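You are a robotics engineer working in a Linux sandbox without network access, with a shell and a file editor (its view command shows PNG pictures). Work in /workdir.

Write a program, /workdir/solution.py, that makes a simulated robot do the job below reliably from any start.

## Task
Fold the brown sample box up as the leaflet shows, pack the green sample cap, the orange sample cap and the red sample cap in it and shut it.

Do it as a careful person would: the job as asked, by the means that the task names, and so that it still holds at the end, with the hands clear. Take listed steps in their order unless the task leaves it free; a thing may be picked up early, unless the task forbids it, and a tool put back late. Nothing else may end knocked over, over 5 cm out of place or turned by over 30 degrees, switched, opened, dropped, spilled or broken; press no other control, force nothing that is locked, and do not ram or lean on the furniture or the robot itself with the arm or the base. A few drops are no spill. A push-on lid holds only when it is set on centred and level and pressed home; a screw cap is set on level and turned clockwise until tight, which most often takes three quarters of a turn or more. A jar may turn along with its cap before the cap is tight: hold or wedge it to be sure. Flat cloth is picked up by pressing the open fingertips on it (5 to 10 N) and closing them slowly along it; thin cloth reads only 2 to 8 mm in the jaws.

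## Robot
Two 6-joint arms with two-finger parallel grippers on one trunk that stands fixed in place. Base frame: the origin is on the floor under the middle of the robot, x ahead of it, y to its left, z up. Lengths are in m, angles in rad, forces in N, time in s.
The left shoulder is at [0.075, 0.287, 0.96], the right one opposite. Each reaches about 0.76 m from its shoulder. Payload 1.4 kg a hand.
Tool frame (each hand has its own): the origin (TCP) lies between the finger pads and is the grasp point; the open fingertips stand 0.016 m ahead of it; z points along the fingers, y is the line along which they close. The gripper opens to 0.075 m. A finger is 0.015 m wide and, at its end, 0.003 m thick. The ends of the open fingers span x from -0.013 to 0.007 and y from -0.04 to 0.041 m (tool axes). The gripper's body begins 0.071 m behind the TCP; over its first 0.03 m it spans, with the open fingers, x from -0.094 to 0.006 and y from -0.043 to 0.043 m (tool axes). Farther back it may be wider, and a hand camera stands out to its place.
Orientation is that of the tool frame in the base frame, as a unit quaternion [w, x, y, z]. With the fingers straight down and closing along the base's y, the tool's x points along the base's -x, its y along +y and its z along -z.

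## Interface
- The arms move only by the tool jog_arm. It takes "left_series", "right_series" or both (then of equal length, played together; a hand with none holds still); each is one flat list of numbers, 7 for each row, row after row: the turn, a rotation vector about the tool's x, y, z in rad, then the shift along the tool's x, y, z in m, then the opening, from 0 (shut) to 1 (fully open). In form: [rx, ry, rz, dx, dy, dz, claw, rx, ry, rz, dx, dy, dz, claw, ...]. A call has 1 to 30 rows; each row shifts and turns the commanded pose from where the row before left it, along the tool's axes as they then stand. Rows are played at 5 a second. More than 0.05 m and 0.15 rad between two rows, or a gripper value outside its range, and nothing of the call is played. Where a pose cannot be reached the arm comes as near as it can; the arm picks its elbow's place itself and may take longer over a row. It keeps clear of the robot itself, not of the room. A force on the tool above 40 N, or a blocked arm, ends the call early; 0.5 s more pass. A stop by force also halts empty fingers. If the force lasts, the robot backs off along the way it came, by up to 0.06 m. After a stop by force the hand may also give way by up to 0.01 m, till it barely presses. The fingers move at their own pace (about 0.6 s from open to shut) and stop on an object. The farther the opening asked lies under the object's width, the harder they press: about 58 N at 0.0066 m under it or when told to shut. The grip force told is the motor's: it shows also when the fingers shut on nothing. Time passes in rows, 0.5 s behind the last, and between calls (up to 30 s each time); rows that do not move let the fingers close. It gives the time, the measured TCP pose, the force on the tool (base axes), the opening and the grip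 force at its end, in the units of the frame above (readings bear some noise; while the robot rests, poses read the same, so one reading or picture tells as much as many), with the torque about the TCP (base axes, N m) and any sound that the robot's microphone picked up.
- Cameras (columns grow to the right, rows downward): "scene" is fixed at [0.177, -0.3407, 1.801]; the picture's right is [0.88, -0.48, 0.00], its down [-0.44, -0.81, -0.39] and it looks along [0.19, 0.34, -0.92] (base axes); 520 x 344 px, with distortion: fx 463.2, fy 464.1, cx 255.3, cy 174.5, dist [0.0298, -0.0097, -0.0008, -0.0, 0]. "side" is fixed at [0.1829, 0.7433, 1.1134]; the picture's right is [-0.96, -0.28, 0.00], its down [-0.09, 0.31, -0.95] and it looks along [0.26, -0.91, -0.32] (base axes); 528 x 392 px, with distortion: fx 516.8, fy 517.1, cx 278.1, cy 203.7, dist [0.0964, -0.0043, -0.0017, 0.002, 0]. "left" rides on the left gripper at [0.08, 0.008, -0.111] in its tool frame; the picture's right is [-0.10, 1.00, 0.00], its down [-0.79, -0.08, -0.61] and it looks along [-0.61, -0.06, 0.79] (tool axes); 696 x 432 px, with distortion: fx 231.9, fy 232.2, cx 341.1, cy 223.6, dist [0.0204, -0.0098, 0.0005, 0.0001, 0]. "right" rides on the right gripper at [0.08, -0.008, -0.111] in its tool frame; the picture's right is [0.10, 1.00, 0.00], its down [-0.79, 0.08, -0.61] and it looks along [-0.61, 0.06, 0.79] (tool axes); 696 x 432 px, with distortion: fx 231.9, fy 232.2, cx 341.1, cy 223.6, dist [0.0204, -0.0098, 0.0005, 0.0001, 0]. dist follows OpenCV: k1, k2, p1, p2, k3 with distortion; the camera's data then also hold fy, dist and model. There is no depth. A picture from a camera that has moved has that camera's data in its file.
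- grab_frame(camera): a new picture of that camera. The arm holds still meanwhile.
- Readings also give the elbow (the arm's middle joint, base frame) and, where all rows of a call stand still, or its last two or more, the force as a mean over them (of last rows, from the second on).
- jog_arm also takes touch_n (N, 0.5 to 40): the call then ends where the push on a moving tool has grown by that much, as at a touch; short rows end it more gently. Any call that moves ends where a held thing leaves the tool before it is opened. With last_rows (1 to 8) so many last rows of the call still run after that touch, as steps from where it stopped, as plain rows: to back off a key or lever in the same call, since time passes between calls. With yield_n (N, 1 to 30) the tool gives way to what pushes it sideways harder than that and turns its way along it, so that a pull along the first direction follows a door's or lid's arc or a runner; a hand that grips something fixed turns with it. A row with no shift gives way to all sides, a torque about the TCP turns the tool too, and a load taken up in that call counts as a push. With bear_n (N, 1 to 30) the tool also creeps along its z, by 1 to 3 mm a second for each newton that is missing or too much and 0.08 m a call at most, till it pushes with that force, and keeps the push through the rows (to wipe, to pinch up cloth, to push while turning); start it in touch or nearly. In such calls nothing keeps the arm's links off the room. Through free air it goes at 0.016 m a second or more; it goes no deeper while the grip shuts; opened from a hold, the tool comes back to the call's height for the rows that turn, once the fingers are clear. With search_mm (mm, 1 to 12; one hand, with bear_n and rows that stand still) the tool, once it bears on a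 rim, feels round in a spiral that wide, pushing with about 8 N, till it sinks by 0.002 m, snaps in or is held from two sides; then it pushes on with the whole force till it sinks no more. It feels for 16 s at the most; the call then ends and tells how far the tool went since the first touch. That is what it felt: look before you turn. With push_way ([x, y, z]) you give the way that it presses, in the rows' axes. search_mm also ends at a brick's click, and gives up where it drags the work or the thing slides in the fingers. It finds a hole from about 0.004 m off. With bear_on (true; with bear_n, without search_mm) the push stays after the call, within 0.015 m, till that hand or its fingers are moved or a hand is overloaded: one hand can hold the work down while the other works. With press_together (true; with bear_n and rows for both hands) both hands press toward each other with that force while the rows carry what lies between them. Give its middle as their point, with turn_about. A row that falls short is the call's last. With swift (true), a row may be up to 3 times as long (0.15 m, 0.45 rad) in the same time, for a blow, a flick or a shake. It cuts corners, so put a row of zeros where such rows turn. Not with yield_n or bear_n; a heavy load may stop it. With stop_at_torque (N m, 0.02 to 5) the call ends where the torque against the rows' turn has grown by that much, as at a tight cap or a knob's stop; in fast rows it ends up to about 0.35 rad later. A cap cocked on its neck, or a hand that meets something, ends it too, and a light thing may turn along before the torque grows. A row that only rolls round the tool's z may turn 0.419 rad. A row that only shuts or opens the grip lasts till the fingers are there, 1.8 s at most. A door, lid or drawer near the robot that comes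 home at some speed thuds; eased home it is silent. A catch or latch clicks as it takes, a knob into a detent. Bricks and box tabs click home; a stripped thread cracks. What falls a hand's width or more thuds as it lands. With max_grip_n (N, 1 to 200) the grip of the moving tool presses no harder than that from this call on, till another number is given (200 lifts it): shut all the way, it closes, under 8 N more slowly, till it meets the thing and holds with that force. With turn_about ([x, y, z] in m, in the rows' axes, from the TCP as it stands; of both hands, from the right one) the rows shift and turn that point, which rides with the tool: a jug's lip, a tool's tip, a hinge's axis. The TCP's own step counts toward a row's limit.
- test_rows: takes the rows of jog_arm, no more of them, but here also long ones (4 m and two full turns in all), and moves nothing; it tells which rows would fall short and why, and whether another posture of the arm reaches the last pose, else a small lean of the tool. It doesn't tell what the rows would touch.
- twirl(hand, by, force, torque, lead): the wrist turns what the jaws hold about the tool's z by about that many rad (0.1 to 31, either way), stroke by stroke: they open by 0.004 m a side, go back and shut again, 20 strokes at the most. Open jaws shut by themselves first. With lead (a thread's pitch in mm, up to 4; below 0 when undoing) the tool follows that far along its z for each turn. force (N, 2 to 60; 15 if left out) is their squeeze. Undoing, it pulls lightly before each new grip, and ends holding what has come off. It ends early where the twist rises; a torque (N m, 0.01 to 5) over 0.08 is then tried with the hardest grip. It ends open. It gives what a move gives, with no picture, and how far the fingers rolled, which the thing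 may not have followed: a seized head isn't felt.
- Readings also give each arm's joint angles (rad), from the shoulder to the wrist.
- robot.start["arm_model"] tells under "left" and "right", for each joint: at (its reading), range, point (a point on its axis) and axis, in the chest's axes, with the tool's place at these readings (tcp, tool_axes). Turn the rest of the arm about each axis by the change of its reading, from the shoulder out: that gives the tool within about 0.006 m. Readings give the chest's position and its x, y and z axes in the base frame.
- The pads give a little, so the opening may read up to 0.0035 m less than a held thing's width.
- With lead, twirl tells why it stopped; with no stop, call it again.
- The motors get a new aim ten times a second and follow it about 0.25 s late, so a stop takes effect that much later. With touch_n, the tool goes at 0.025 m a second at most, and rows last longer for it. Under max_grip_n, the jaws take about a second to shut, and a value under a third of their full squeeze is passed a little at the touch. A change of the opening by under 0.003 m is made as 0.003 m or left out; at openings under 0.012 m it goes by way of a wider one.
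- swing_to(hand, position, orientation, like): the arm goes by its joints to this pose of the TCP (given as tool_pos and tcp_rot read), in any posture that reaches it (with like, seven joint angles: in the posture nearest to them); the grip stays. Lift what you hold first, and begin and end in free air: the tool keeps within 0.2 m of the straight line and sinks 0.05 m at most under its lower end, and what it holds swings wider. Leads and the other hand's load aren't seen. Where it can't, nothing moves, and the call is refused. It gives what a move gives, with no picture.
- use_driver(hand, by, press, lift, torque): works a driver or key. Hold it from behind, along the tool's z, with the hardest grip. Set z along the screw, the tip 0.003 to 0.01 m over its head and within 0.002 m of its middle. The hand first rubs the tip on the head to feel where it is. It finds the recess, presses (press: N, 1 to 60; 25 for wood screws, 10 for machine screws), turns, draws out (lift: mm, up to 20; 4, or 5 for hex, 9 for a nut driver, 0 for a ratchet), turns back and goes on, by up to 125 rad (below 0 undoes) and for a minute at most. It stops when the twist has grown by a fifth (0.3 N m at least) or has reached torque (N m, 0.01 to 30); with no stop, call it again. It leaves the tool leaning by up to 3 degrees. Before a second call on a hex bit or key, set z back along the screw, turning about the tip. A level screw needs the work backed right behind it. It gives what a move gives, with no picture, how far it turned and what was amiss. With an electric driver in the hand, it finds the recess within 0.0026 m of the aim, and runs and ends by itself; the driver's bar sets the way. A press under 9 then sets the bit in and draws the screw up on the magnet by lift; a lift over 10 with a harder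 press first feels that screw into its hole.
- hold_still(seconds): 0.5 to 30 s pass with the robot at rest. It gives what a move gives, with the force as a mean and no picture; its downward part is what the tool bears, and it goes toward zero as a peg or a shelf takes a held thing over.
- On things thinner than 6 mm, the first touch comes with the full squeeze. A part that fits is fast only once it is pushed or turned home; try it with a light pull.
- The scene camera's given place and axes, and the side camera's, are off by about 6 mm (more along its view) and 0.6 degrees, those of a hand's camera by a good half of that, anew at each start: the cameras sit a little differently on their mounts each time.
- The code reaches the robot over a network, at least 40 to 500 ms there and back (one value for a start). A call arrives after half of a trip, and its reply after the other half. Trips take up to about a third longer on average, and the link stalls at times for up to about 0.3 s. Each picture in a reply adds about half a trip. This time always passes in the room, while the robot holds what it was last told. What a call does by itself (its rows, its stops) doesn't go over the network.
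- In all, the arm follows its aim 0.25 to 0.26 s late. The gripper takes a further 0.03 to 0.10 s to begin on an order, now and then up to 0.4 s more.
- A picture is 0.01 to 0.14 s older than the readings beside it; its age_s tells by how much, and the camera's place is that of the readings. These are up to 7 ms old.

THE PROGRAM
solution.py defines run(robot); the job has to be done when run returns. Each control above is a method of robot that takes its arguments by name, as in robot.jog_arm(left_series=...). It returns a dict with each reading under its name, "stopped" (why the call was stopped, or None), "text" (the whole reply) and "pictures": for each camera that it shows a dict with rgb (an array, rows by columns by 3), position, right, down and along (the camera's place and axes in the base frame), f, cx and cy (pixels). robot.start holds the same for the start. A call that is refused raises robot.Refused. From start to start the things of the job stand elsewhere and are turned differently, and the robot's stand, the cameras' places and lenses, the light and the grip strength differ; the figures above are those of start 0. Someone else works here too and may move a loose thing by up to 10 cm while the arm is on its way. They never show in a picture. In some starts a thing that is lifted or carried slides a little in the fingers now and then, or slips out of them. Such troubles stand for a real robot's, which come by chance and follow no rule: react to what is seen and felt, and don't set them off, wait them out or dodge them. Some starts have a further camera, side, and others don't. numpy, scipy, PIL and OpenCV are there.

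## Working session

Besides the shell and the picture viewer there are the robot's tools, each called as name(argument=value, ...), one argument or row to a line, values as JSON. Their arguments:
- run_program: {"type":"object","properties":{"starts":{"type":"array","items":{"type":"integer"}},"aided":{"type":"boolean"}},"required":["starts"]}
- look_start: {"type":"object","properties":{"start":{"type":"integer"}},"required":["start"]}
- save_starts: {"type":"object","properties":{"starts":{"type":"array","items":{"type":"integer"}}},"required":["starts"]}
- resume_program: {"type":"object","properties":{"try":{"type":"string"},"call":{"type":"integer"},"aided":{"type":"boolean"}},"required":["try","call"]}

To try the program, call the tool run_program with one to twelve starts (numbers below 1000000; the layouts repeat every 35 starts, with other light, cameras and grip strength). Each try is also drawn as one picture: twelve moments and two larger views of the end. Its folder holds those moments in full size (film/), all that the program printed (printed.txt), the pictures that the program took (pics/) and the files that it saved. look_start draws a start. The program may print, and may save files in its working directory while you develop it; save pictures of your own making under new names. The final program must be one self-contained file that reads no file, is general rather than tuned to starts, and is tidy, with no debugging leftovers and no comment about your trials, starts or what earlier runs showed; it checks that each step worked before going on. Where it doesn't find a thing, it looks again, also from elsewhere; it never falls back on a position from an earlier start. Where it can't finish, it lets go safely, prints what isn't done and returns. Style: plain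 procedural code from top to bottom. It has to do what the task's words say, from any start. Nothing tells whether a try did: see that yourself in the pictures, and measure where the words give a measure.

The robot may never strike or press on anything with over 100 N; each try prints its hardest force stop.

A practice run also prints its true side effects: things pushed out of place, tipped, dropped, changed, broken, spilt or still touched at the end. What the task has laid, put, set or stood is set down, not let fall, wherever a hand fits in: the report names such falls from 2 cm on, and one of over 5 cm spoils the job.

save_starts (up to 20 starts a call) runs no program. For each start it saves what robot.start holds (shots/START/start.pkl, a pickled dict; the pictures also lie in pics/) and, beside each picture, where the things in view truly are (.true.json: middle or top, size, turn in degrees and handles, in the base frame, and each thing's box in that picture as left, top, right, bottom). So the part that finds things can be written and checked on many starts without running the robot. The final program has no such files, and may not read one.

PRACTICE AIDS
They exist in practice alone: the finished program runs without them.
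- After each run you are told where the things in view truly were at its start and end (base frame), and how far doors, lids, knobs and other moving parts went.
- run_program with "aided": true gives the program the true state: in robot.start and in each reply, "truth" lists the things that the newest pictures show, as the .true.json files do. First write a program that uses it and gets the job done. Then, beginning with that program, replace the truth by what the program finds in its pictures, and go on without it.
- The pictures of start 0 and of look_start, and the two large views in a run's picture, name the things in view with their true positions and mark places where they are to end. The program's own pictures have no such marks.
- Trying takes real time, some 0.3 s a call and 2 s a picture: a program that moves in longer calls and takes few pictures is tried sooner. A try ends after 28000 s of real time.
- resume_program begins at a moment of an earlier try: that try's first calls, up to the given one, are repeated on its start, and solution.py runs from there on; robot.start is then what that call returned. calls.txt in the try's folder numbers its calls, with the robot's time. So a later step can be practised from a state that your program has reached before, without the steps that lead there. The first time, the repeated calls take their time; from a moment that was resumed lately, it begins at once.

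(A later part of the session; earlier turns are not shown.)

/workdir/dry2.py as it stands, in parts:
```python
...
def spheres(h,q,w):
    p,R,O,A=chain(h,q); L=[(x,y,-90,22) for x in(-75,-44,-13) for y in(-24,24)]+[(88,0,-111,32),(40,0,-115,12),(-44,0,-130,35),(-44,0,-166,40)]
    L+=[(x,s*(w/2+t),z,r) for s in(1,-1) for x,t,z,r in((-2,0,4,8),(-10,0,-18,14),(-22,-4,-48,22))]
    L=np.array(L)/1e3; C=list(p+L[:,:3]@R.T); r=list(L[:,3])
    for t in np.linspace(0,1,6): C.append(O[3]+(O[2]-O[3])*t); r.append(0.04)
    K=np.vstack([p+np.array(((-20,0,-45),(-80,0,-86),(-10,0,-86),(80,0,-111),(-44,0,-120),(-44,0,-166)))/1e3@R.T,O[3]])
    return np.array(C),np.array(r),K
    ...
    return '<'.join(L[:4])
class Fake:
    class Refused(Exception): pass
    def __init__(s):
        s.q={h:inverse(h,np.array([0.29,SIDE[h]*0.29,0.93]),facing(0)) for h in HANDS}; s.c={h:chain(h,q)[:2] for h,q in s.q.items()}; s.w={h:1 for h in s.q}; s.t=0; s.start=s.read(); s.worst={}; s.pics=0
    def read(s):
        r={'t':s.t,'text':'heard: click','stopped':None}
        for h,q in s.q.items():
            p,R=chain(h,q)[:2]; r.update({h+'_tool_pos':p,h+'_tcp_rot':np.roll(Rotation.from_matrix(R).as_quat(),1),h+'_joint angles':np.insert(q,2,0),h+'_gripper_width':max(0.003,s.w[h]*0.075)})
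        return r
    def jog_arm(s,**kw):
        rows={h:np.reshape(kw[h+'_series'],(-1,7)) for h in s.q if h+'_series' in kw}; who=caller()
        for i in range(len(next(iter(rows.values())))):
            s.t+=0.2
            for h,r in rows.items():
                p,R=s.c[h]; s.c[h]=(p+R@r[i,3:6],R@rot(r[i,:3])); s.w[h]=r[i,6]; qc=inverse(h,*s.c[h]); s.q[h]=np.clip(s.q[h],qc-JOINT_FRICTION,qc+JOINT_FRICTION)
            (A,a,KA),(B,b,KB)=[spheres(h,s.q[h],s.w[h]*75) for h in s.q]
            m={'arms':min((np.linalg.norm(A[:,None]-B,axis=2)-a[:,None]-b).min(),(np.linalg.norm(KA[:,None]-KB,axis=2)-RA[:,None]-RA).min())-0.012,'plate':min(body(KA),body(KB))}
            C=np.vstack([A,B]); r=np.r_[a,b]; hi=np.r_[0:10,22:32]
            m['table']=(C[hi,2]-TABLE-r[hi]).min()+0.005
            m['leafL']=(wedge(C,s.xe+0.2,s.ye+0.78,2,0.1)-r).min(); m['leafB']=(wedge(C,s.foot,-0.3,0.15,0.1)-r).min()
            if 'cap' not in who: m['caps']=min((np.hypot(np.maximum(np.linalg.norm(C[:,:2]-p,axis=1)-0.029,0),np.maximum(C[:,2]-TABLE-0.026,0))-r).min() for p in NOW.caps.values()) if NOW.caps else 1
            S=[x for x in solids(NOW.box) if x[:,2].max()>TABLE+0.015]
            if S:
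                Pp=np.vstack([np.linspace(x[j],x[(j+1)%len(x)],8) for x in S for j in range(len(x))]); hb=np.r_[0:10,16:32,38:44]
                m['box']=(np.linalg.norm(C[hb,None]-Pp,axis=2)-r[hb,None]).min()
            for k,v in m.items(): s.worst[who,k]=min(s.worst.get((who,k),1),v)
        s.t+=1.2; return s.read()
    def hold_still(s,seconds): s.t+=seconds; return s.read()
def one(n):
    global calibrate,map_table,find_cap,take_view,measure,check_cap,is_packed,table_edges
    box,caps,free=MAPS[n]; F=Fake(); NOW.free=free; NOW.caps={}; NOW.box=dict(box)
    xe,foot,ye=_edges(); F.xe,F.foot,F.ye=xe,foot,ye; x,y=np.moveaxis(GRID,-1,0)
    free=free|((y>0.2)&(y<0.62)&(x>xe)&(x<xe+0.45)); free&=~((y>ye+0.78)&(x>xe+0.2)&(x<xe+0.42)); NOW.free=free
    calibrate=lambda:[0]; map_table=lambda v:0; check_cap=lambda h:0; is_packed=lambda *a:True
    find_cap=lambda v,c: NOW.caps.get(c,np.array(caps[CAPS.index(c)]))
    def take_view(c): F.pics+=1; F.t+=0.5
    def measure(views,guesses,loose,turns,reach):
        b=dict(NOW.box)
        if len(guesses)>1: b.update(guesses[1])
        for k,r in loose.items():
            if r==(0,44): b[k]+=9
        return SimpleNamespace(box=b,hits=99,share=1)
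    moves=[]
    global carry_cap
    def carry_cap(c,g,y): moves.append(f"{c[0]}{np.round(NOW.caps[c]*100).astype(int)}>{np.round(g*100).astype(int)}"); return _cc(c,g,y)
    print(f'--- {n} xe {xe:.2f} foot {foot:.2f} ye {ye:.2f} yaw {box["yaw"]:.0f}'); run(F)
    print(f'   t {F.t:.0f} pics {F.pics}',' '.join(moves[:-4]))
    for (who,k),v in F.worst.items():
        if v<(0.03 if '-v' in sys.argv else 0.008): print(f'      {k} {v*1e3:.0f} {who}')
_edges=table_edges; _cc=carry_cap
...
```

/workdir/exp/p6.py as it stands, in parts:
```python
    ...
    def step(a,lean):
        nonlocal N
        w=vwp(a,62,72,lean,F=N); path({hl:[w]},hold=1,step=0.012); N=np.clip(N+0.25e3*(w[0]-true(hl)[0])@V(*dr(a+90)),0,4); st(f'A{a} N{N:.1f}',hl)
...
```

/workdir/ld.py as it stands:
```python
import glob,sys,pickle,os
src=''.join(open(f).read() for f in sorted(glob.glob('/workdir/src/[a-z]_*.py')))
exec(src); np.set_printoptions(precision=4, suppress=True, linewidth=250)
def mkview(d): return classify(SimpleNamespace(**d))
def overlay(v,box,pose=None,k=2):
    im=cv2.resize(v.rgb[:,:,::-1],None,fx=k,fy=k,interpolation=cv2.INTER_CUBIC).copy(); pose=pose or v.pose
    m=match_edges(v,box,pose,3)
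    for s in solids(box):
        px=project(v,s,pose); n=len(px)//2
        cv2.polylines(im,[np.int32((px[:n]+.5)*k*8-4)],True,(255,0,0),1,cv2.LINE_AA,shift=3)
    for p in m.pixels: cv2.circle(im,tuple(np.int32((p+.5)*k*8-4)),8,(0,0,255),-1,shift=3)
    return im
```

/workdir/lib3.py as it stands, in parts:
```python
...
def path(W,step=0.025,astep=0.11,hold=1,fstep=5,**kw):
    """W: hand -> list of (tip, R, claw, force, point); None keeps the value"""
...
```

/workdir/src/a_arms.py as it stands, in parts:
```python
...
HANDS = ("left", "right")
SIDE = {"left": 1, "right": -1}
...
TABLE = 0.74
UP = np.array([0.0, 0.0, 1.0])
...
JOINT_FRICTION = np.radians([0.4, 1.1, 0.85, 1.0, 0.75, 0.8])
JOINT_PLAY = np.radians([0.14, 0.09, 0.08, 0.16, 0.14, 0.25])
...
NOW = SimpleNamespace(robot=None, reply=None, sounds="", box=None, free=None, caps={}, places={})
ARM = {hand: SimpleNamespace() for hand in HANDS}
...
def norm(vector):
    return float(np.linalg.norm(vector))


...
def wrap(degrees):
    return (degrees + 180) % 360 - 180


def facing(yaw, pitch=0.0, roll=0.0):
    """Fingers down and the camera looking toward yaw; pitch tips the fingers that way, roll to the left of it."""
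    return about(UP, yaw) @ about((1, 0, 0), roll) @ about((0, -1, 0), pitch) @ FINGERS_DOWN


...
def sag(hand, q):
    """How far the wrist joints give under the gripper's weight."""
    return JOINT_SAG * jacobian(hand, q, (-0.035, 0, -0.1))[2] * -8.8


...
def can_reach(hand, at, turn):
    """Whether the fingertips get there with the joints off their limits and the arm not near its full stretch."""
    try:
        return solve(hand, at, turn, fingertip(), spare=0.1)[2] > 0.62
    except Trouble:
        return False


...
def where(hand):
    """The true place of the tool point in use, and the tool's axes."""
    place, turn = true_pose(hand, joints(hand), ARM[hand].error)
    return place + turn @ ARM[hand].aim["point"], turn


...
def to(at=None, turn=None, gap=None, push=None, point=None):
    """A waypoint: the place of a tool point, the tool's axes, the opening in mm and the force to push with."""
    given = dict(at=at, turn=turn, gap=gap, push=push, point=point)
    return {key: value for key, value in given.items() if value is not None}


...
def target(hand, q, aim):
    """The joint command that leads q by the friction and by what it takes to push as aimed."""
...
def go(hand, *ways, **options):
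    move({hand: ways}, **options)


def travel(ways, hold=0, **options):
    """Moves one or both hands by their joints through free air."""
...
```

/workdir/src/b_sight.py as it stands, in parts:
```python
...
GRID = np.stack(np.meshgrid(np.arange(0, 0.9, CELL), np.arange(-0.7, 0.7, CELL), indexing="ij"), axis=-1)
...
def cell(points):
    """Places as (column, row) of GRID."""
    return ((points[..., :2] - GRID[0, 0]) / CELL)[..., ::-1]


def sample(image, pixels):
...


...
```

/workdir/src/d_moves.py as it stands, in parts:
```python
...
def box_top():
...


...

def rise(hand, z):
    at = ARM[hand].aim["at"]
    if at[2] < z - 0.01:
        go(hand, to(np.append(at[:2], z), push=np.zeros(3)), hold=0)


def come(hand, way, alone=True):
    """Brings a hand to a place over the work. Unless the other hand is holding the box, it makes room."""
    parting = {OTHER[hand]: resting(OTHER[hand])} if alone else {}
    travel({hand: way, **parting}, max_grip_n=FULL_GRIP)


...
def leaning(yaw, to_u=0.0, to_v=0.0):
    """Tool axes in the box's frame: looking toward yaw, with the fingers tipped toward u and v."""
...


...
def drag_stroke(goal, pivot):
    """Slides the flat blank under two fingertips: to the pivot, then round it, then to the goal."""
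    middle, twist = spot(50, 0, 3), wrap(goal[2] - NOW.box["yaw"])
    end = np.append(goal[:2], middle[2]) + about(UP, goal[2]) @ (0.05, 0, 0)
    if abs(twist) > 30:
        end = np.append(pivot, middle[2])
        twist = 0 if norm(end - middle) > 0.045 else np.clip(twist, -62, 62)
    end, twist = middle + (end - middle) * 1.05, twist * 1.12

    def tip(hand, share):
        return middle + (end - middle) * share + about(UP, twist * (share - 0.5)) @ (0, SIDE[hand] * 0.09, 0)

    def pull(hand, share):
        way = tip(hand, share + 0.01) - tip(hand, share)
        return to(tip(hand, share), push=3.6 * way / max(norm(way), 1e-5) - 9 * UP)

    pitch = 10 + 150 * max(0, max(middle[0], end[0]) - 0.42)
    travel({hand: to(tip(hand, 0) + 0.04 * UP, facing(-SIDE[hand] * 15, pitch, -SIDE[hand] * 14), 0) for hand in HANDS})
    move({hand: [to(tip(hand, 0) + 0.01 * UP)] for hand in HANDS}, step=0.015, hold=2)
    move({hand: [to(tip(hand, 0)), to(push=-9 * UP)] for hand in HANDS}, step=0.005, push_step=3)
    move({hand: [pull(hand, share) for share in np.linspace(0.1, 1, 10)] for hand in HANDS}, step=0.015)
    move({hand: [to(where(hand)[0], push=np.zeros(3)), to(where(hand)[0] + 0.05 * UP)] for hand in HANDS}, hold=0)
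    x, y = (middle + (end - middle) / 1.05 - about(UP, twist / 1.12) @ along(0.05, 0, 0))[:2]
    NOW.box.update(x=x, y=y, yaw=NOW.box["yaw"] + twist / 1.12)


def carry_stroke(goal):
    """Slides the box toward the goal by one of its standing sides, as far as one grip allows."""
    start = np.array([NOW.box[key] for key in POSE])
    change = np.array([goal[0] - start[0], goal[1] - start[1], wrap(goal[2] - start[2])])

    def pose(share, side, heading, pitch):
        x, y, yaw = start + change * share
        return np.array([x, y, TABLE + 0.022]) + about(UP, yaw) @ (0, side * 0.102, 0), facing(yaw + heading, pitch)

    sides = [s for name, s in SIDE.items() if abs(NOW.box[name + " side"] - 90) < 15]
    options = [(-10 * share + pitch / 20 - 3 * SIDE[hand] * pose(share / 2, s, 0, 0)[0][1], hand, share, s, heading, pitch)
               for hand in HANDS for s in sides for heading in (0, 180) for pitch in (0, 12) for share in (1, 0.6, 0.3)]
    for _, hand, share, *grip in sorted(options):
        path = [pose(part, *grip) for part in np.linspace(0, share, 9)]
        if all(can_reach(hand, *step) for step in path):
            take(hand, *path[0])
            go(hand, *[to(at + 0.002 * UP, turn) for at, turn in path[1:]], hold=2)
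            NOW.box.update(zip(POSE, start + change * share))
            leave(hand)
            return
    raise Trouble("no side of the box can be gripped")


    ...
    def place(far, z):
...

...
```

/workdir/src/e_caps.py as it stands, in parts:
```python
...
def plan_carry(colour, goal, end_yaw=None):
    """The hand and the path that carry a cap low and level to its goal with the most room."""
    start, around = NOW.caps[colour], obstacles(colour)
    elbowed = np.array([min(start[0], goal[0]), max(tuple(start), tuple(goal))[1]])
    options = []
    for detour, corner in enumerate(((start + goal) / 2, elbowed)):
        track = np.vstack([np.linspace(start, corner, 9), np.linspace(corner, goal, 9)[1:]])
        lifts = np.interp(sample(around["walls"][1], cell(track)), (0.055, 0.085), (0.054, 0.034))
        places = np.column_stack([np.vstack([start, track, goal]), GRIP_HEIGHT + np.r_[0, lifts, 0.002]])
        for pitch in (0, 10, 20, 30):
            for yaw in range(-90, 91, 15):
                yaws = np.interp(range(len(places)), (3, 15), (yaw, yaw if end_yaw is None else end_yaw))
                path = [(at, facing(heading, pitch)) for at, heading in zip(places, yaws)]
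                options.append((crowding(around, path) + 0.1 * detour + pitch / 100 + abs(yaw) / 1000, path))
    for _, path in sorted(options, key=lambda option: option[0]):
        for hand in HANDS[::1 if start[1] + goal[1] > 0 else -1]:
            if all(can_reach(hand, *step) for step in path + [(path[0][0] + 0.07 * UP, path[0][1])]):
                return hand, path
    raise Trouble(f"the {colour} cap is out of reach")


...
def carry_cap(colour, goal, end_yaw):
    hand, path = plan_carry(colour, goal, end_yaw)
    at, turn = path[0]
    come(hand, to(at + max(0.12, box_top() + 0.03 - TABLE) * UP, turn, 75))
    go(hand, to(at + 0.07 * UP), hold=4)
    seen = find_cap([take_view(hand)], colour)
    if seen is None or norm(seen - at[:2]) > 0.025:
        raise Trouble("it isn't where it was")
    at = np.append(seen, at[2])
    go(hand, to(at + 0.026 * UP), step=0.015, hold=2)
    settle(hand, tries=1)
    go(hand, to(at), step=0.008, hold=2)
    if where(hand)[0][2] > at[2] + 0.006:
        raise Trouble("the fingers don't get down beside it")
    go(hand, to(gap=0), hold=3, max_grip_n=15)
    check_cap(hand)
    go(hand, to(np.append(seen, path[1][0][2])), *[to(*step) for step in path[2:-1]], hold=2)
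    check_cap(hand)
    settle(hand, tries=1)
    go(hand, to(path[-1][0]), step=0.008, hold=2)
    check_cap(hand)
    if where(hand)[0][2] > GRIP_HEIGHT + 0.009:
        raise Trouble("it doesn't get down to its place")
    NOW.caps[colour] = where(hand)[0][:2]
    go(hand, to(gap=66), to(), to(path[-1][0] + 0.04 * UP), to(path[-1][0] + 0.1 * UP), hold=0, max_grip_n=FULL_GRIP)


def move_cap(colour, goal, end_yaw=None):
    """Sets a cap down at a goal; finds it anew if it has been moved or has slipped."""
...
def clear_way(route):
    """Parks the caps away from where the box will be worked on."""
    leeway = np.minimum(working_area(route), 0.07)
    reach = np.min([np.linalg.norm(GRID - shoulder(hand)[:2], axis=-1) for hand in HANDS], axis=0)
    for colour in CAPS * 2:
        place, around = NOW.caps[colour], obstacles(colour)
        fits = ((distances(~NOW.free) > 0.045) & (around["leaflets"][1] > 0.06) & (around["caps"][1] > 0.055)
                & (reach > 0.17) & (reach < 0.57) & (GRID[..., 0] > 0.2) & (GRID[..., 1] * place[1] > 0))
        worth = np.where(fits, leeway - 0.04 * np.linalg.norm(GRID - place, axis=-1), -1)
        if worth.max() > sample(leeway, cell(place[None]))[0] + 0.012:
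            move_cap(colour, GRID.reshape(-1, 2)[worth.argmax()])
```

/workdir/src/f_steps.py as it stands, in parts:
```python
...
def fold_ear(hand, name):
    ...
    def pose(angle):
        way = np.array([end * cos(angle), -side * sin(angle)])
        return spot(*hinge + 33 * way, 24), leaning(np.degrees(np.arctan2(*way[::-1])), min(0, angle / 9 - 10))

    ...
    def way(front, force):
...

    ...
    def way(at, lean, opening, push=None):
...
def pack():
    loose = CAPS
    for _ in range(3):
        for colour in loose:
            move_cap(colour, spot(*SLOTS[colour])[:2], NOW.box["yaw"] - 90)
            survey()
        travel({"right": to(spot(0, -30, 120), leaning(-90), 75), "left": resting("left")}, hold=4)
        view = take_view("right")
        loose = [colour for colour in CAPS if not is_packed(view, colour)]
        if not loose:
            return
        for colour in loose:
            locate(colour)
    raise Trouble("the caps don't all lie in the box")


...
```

```bash
cd /workdir && python3 - <<'EOF'
p='/workdir/dry2.py'; s=open(p).read()
s=s.replace("s.worst[who,k]=min(s.worst.get((who,k),1),v)","s.worst[who,k]=min(s.worst.get((who,k),(1,'')),(v,' '.join(h[0]+str(np.round(ARM[h].aim['at']*100).astype(int)) for h in rows)))")
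s=s.replace("for (who,k),v in F.worst.items():","for (who,k),(v,w) in F.worst.items():").replace("{v*1e3:.0f} {who}')","{v*1e3:.0f} {who} {w}')")
s=s.replace("s.t+=1.2; return s.read()","s.t+=0.8; s.calls+=1; s.T[who.split('<')[-1] if 0 else step()]=s.t; return s.read()").replace("s.pics=0","s.pics=0; s.calls=0; s.T={}")
s=s.replace("class Fake:","def step():\n    f=sys._getframe(1)\n    while f.f_back.f_code.co_name!='run': f=f.f_back\n    return f.f_code.co_name\nclass Fake:")
s=s.replace("pics {F.pics}'","pics {F.pics} calls {F.calls}',[round(t) for t in F.T.values()]")
open(p,'w').write(s)
p='/workdir/src/d_moves.py'; s=open(p).read()
s=s.replace("if all(can_reach(hand, *step) for step in path):\n            take","if all(can_reach(hand, at + lift * UP, turn) for at, turn in path for lift in (0, 0.06)):\n            take")
open(p,'w').write(s)
EOF
time python3 dry2.py 0 7 12 19
```

```text
--- 0 xe 0.19 foot 0.66 ye -0.39 yaw 2
green cap: the green cap is out of reach
green cap: the green cap is out of reach
green cap: the green cap is out of reach
green cap: the green cap is out of reach
green cap: the green cap is out of reach
green cap: the green cap is out of reach
Stopped: couldn't move the green cap. Not done: packing the caps, shutting the lid.
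   t 1102 pics 104 calls 441 [290, 479, 637, 949, 1059, 1098, 1102] g[31 23]>[27 40] o[ 52 -22]>[ 59 -29] r[ 35 -22]>[ 24 -34] g[27 40]>[ 40 -17] g[ 40 -17]>[44 -4] g[ 40 -17]>[44 -4]
      plate -17 drag_stroke<fold_sides l[40  6 78] r[ 25 -11  78]
      plate -5 take<fold_ear<fold_ears r[ 29 -11  76]
      plate -1 fold_ear<fold_ears r[ 36 -11  76]
      box 7 pinch<start_crease<raise_front<fold_front r[ 38 -13  74]
      box 8 press<roll_front<fold_front r[ 39 -10  78]
      box 8 lift_off<roll_front<fold_front r[ 39 -10  86]
      caps 5 press<lift_lid<raise_lid<fold_back r[41 -3 74]
      box -11 press<lift_lid<raise_lid<fold_back r[41 -3 74]
      caps 5 come<hover<take<lift_lid l[26 10 81]
      box -7 come<hover<take<lift_lid l[26 10 81]
      caps 5 hover<take<lift_lid<raise_lid l[26 10 78]
      box -7 hover<take<lift_lid<raise_lid l[26 10 78]
      caps 5 take<lift_lid<raise_lid<fold_back l[26 10 75]
      box -7 take<lift_lid<raise_lid<fold_back l[26 10 75]
      caps 5 lift_lid<raise_lid<fold_back l[26  7 80]
      box -7 lift_lid<raise_lid<fold_back l[26  7 80]
      caps 5 leave<lift_lid<raise_lid<fold_back l[26 11 83]
      box -7 leave<lift_lid<raise_lid<fold_back l[26 11 83]
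      caps 7 lift_off<lift_lid<raise_lid<fold_back r[41 -3 82]
      box -11 lift_off<lift_lid<raise_lid<fold_back r[41 -3 82]
      caps -6 press<push_lid_upright<raise_lid<fold_back r[ 39 -10  78]
      caps -5 push_lid_upright<raise_lid<fold_back l[35 15 76]
      caps -5 come<push_lid_upright<raise_lid<fold_back l[34 23 83]
      caps -5 raise_lid<fold_back l[35 12 81]
      caps -5 draw_back<raise_lid<fold_back l[34 19 83]
      caps -0 lift_off<raise_lid<fold_back r[ 39 -10  86]
--- 7 xe 0.30 foot 0.73 ye -0.34 yaw -80
red cap: the right arm can't reach [ 0.545 -0.287  0.867]
red cap: the right arm can't reach [ 0.545 -0.287  0.885]
red cap: the right arm can't reach [ 0.545 -0.287  0.885]
red cap: the right arm can't reach [ 0.545 -0.287  0.885]
red cap: the right arm can't reach [ 0.545 -0.287  0.885]
red cap: the right arm can't reach [ 0.545 -0.287  0.885]
Stopped: couldn't move the red cap. Not done: the sides, the ears, the front wall, the wings and the flap, the back wall, packing the caps, shutting the lid.
   t 100 pics 21 calls 44 [96, 100] g[50 37]>[54 37] o[ 36 -16]>[ 63 -26] r[ 45 -27]>[ 54 -29] r[ 54 -29]>[ 54 -29]
--- 12 xe 0.20 foot 0.69 ye -0.28 yaw -17
green cap: the green cap is out of reach
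green cap: the green cap is out of reach
green cap: the green cap is out of reach
green cap: the green cap is out of reach
green cap: the green cap is out of reach
green cap: the green cap is out of reach
Stopped: couldn't move the green cap. Not done: packing the caps, shutting the lid.
   t 1071 pics 99 calls 424 [275, 463, 621, 917, 1027, 1066, 1071] g[42 44]>[51 43] o[36 -9]>[ 62 -23] r[ 46 -11]>[ 28 -24] r[ 28 -24]>[ 26 -24] g[51 43]>[40 -7] g[40 -7]>[45  6] g[40 -7]>[45  6]
      leafL 7 come<carry_cap<carry_cap<move_cap l[51 43 87] r[ 29 -29  91]
      plate -8 drag_stroke<fold_sides l[41 11 78] r[26 -6 78]
      plate -5 take<fold_ear<fold_ears r[ 29 -11  76]
      plate -1 fold_ear<fold_ears r[ 36 -11  76]
      box -7 pinch<start_crease<raise_front<fold_front r[39 -3 74]
      box 8 roll_front<fold_front r[39  0 75]
      box -8 press<roll_front<fold_front r[39  0 78]
      box -8 lift_off<roll_front<fold_front r[39  0 86]
      leafL 7 carry_cap<carry_cap<move_cap<fold_back l[51 43 82]
      table 3 press<lift_lid<raise_lid<fold_back r[42  7 74]
      caps -2 press<lift_lid<raise_lid<fold_back r[42  7 74]
      box -16 press<lift_lid<raise_lid<fold_back r[42  7 74]
      table 3 come<hover<take<lift_lid l[27 20 81]
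      caps -2 come<hover<take<lift_lid l[27 20 81]
      box -16 come<hover<take<lift_lid l[27 20 81]
      table 3 hover<take<lift_lid<raise_lid l[27 20 78]
      caps -2 hover<take<lift_lid<raise_lid l[27 20 78]
      box -16 hover<take<lift_lid<raise_lid l[27 20 78]
      table 3 take<lift_lid<raise_lid<fold_back l[27 20 75]
      caps -2 take<lift_lid<raise_lid<fold_back l[27 20 75]
      box -16 take<lift_lid<raise_lid<fold_back l[27 20 75]
      table 3 lift_lid<raise_lid<fold_back l[27 16 82]
      caps -2 lift_lid<raise_lid<fold_back l[27 16 82]
      box -16 lift_lid<raise_lid<fold_back l[27 16 82]
      table 3 leave<lift_lid<raise_lid<fold_back l[27 21 83]
      caps -2 leave<lift_lid<raise_lid<fold_back l[27 21 83]
      box -16 leave<lift_lid<raise_lid<fold_back l[27 21 83]
      table 2 lift_off<lift_lid<raise_lid<fold_back r[42  7 82]
      caps -1 lift_off<lift_lid<raise_lid<fold_back r[42  7 82]
      box -15 lift_off<lift_lid<raise_lid<fold_back r[42  7 82]
      caps -13 press<push_lid_upright<raise_lid<fold_back r[39  0 78]
      caps -12 push_lid_upright<raise_lid<fold_back l[36 25 76]
      caps -12 come<push_lid_upright<raise_lid<fold_back l[35 33 83]
      caps -12 raise_lid<fold_back l[36 23 81]
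      caps -12 draw_back<raise_lid<fold_back l[35 30 83]
      caps -8 lift_off<raise_lid<fold_back r[39  0 86]
--- 19 xe 0.18 foot 0.59 ye -0.34 yaw -11
green cap: a joint of the left arm is at its limit for [ 0.388 -0.115  0.851]
green cap: the green cap is out of reach
green cap: the green cap is out of reach
green cap: the green cap is out of reach
green cap: the green cap is out of reach
green cap: the green cap is out of reach
green cap: the green cap is out of reach
Stopped: couldn't move the green cap. Not done: packing the caps, shutting the lid.
   t 1098 pics 104 calls 440 [297, 485, 623, 919, 1055, 1094, 1098] g[43 30]>[50 32] o[ 28 -11]>[ 26 -29] r[ 39 -14]>[ 50 -29] g[50 32]>[ 39 -11] g[ 39 -11]>[ 39 -11] g[ 39 -11]>[43  1] g[ 39 -11]>[43  1]
      plate -24 drag_stroke<fold_sides l[40  9 78] r[25 -8 78]
      plate -8 hover<take<fold_ear<fold_ears r[ 27 -11  79]
      plate -28 take<fold_ear<fold_ears r[ 27 -11  76]
      plate -25 fold_ear<fold_ears l[33 11 76]
      box 1 pinch<start_crease<raise_front<fold_front r[37 -8 74]
      box 2 press<roll_front<fold_front r[38 -5 78]
      box 2 lift_off<roll_front<fold_front r[38 -5 86]
      caps -0 press<lift_lid<raise_lid<fold_back r[40  3 74]
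      box -12 press<lift_lid<raise_lid<fold_back r[40  3 74]
      caps -0 come<hover<take<lift_lid l[25 15 81]
      box -12 come<hover<take<lift_lid l[25 15 81]
      caps -0 hover<take<lift_lid<raise_lid l[25 15 78]
      box -12 hover<take<lift_lid<raise_lid l[25 15 78]
      caps -0 take<lift_lid<raise_lid<fold_back l[25 15 75]
      box -12 take<lift_lid<raise_lid<fold_back l[25 15 75]
      caps -0 lift_lid<raise_lid<fold_back l[25 14 78]
      box -12 lift_lid<raise_lid<fold_back l[25 14 78]
      caps -0 leave<lift_lid<raise_lid<fold_back l[25 16 83]
      box -12 leave<lift_lid<raise_lid<fold_back l[25 16 83]
      caps 1 lift_off<lift_lid<raise_lid<fold_back r[40  3 82]
      box -11 lift_off<lift_lid<raise_lid<fold_back r[40  3 82]
      caps -11 press<push_lid_upright<raise_lid<fold_back r[38 -5 78]
      caps -10 push_lid_upright<raise_lid<fold_back l[34 21 76]
      caps -10 come<push_lid_upright<raise_lid<fold_back l[33 29 83]
      caps -10 raise_lid<fold_back l[35 18 81]
      caps -10 draw_back<raise_lid<fold_back l[34 25 83]
      caps -5 lift_off<raise_lid<fold_back r[38 -5 86]
real	0m27.999s
user	0m28.093s
sys	0m0.100s
```

```bash
cd /workdir && python3 - <<'EOF'
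p='/workdir/dry2.py'; s=open(p).read()
s=s.replace("s.q[h]=np.clip(s.q[h],qc-JOINT_FRICTION,qc+JOINT_FRICTION)","s.qc[h]=qc; s.q[h]=QUE[h].pop(0)")
s=s.replace("s.worst={};","s.worst={}; s.qc=dict(s.q);")
s=s.replace("(A,a,KA),(B,b,KB)=[spheres(h,s.q[h],s.w[h]*75) for h in s.q]","(A,a,_),(B,b,_)=[spheres(h,s.q[h]+sag(h,s.q[h]),s.w[h]*75) for h in s.q]; KA,KB=[spheres(h,s.qc[h],0)[2] for h in s.q]")
s=s.replace("class Fake:","QUE={h:[] for h in HANDS}; _target=target\ndef target(h,q,aim): QUE[h].append(q); return _target(h,q,aim)\nJOINT_PLAY=JOINT_PLAY*0\nclass Fake:")
s=s.replace("    for (who,k),(v,w) in F.worst.items():\n        if v<(0.03 if '-v' in sys.argv else 0.008): print(f'      {k} {v*1e3:.0f} {who} {w}')",
"""    seen=set()
    for (who,k),(v,w) in sorted(F.worst.items(),key=lambda i:i[1][0]):
        key=(k,who.split('<')[-1])
        if v<(0.03 if '-v' in sys.argv else 0.008) and key not in seen: print(f'      {k} {v*1e3:.0f} {who} {w}'); seen.add(key)""")
open(p,'w').write(s)
p='/workdir/src/d_moves.py'; s=open(p).read()
s=s.replace('''    pitch = 10 + 150 * max(0, max(middle[0], end[0]) - 0.42)
    travel({hand: to(tip(hand, 0) + 0.04 * UP, facing(-SIDE[hand] * 15, pitch, -SIDE[hand] * 14), 0) for hand in HANDS})
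''','''    def turn(hand):
        pitch = np.interp(max(tip(hand, 0)[0], tip(hand, 1)[0]), (0.36, 0.42, 0.56), (-5, 8, 30))
        return facing(-SIDE[hand] * 15, pitch, -SIDE[hand] * 14)

    travel({hand: to(tip(hand, 0) + 0.04 * UP, turn(hand), 0) for hand in HANDS})
''')
open(p,'w').write(s)
p='/workdir/src/f_steps.py'; s=open(p).read()
s=s.replace("leaning(np.degrees(np.arctan2(*way[::-1])), min(0, angle / 9 - 10))","facing(NOW.box[\"yaw\"] + np.degrees(np.arctan2(*way[::-1])), max(0, 10 - angle / 9))")
s=s.replace('NOW.box["yaw"] - 90)\n','wrap(NOW.box["yaw"] - 90))\n')
open(p,'w').write(s)
p='/workdir/src/e_caps.py'; s=open(p).read()
s=s.replace("if all(can_reach(hand, *step) for step in path + [(path[0][0] + 0.07 * UP, path[0][1])]):","if all(can_reach(hand, *step) for step in [(at + 0.08 * UP, turn) for at, turn in (path[0], path[-1])] + path):")
s=s.replace("""    come(hand, to(at + max(0.12, box_top() + 0.03 - TABLE) * UP, turn, 75))
    go(hand, to(at + 0.07 * UP), hold=4)
""","""    come(hand, to(at + 0.08 * UP, turn, 75))
    go(hand, to(at + 0.07 * UP), hold=4)
""").replace("to(path[-1][0] + 0.1 * UP)","to(path[-1][0] + 0.08 * UP)")
s=s.replace("""        worth = np.where(fits, leeway - 0.04 * np.linalg.norm(GRID - place, axis=-1), -1)
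        if worth.max() > sample(leeway, cell(place[None]))[0] + 0.012:
            move_cap(colour, GRID.reshape(-1, 2)[worth.argmax()])""","""        worth = (leeway - 0.02 * np.linalg.norm(GRID - place, axis=-1) - 0.1 * np.maximum(reach, 0.42)
                 + 0.2 * np.minimum(around["leaflets"][1], 0.13))
        goal = GRID.reshape(-1, 2)[np.where(fits, worth, -1).argmax()]
        present, better = sample(leeway, cell(np.array([place, goal])))
        if present < min(0.045, better - 0.012):
            move_cap(colour, goal)""")
open(p,'w').write(s)
p='/workdir/src/d_moves.py'; s=open(p).read()
s=s.replace('''    if at[2] < z - 0.01:
        go(hand, to(np.append(at[:2], z), push=np.zeros(3)), hold=0)
''','''    if at[2] < min(z - 0.01, TABLE + 0.075) or at[2] < z - 0.01 and can_reach(hand, np.append(at[:2], z), turn):
        go(hand, to(np.append(at[:2], z), push=np.zeros(3)), hold=0)
''')
open(p,'w').write(s)
EOF
python3 - <<'EOF'
p='/workdir/src/d_moves.py'; s=open(p).read()
a=s.index('def rise('); b=s.index('def come(')
s=s[:a]+'''def rise(hand, z):
    """Straight up to a height, or as far toward it as the arm reaches."""
    at, turn = ARM[hand].aim["at"], ARM[hand].aim["turn"]
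    for height in np.arange(z, at[2] + 0.01, -0.015):
        if can_reach(hand, np.append(at[:2], height), turn):
            return go(hand, to(np.append(at[:2], height), push=np.zeros(3)), hold=0)


'''+s[b:]
open(p,'w').write(s)
EOF
time python3 dry2.py 0 7 12 19 2 28
```

```text
--- 0 xe 0.19 foot 0.66 ye -0.39 yaw 2
The box is folded, packed and shut.
   t 1196 pics 98 calls 483 [285, 470, 628, 939, 1049, 1134, 1194, 1196] g[31 23]>[26 40] o[ 52 -22]>[ 24 -34] r[ 35 -22]>[ 58 -34]
      box -18 close_lid<shut l[37  1 84]
--- 7 xe 0.30 foot 0.73 ye -0.34 yaw -80
Stopped: the right arm can't reach [0.451 0.018 0.876]. Not done: packing the caps, shutting the lid.
   t 1099 pics 91 calls 438 [253, 437, 595, 909, 1018, 1095, 1099] g[50 37]>[37 47] o[ 36 -16]>[ 62 -28] r[ 45 -27]>[ 51 -29]
--- 12 xe 0.20 foot 0.69 ye -0.28 yaw -17
Stopped: the right arm can't reach [0.417 0.064 0.876]. Not done: packing the caps, shutting the lid.
   t 1098 pics 90 calls 438 [269, 453, 610, 906, 1016, 1094, 1098] g[42 44]>[27 51] o[36 -9]>[ 62 -23] r[ 46 -11]>[ 28 -24] r[ 28 -24]>[ 26 -24]
--- 19 xe 0.18 foot 0.59 ye -0.34 yaw -11
The box is folded, packed and shut.
   t 1160 pics 94 calls 467 [285, 471, 609, 904, 1014, 1097, 1157, 1160] g[43 30]>[50 31] o[ 28 -11]>[ 26 -29] r[ 39 -14]>[ 43 -29]
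      box -18 close_lid<shut l[36  6 84]
      caps 5 fork<raise_front<fold_front r[ 38 -12  74]
--- 2 xe 0.20 foot 0.60 ye -0.49 yaw -76
The box is folded, packed and shut.
   t 1105 pics 90 calls 442 [217, 401, 540, 852, 961, 1042, 1102, 1105] g[37 23]>[27 40]
      box -18 close_lid<shut l[38  0 84]
      leafL -18 hover<fork<fold<stand_up l[41 12 75]
      leafL -17 come<hover<fork<fold l[41 12 80] r[ 29 -29  91]
      leafL -17 fork<fold<stand_up<fold_wings l[36 20 74]
      leafL -15 fork<fold<stand_up<fold_sides l[41  9 74]
      leafL 4 push_lid_upright<raise_lid<fold_back l[36 14 76]
--- 28 xe 0.24 foot 0.72 ye -0.29 yaw 19
Stopped: the right arm can't reach [0.451 0.064 0.876]. Not done: packing the caps, shutting the lid.
   t 1094 pics 91 calls 438 [285, 470, 607, 903, 1012, 1090, 1094] g[42 36]>[29 50] o[ 56 -10]>[ 62 -24] r[ 31 -11]>[ 29 -24]
      caps 1 fork<fold<stand_up<fold_sides r[42 -9 74]
      caps 3 fork<fold<stand_up<fold_wings r[ 37 -12  74]
real	1m4.268s
user	1m4.347s
sys	0m0.104s
```

```bash
cd /workdir && python3 - <<'EOF'
import cv2,numpy as np,os
ims=[]
for s in (2,14):
    row=[]
    for c in ('scene','left'):
        im=cv2.imread(f'shots/{s}/pics/000_{c}.png'); row.append(cv2.resize(im,(int(im.shape[1]*432/im.shape[0]),432)))
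    ims.append(np.hstack(row))
cv2.imwrite('v/a.png',np.vstack(ims))
EOF
```

```text
(no output)
```

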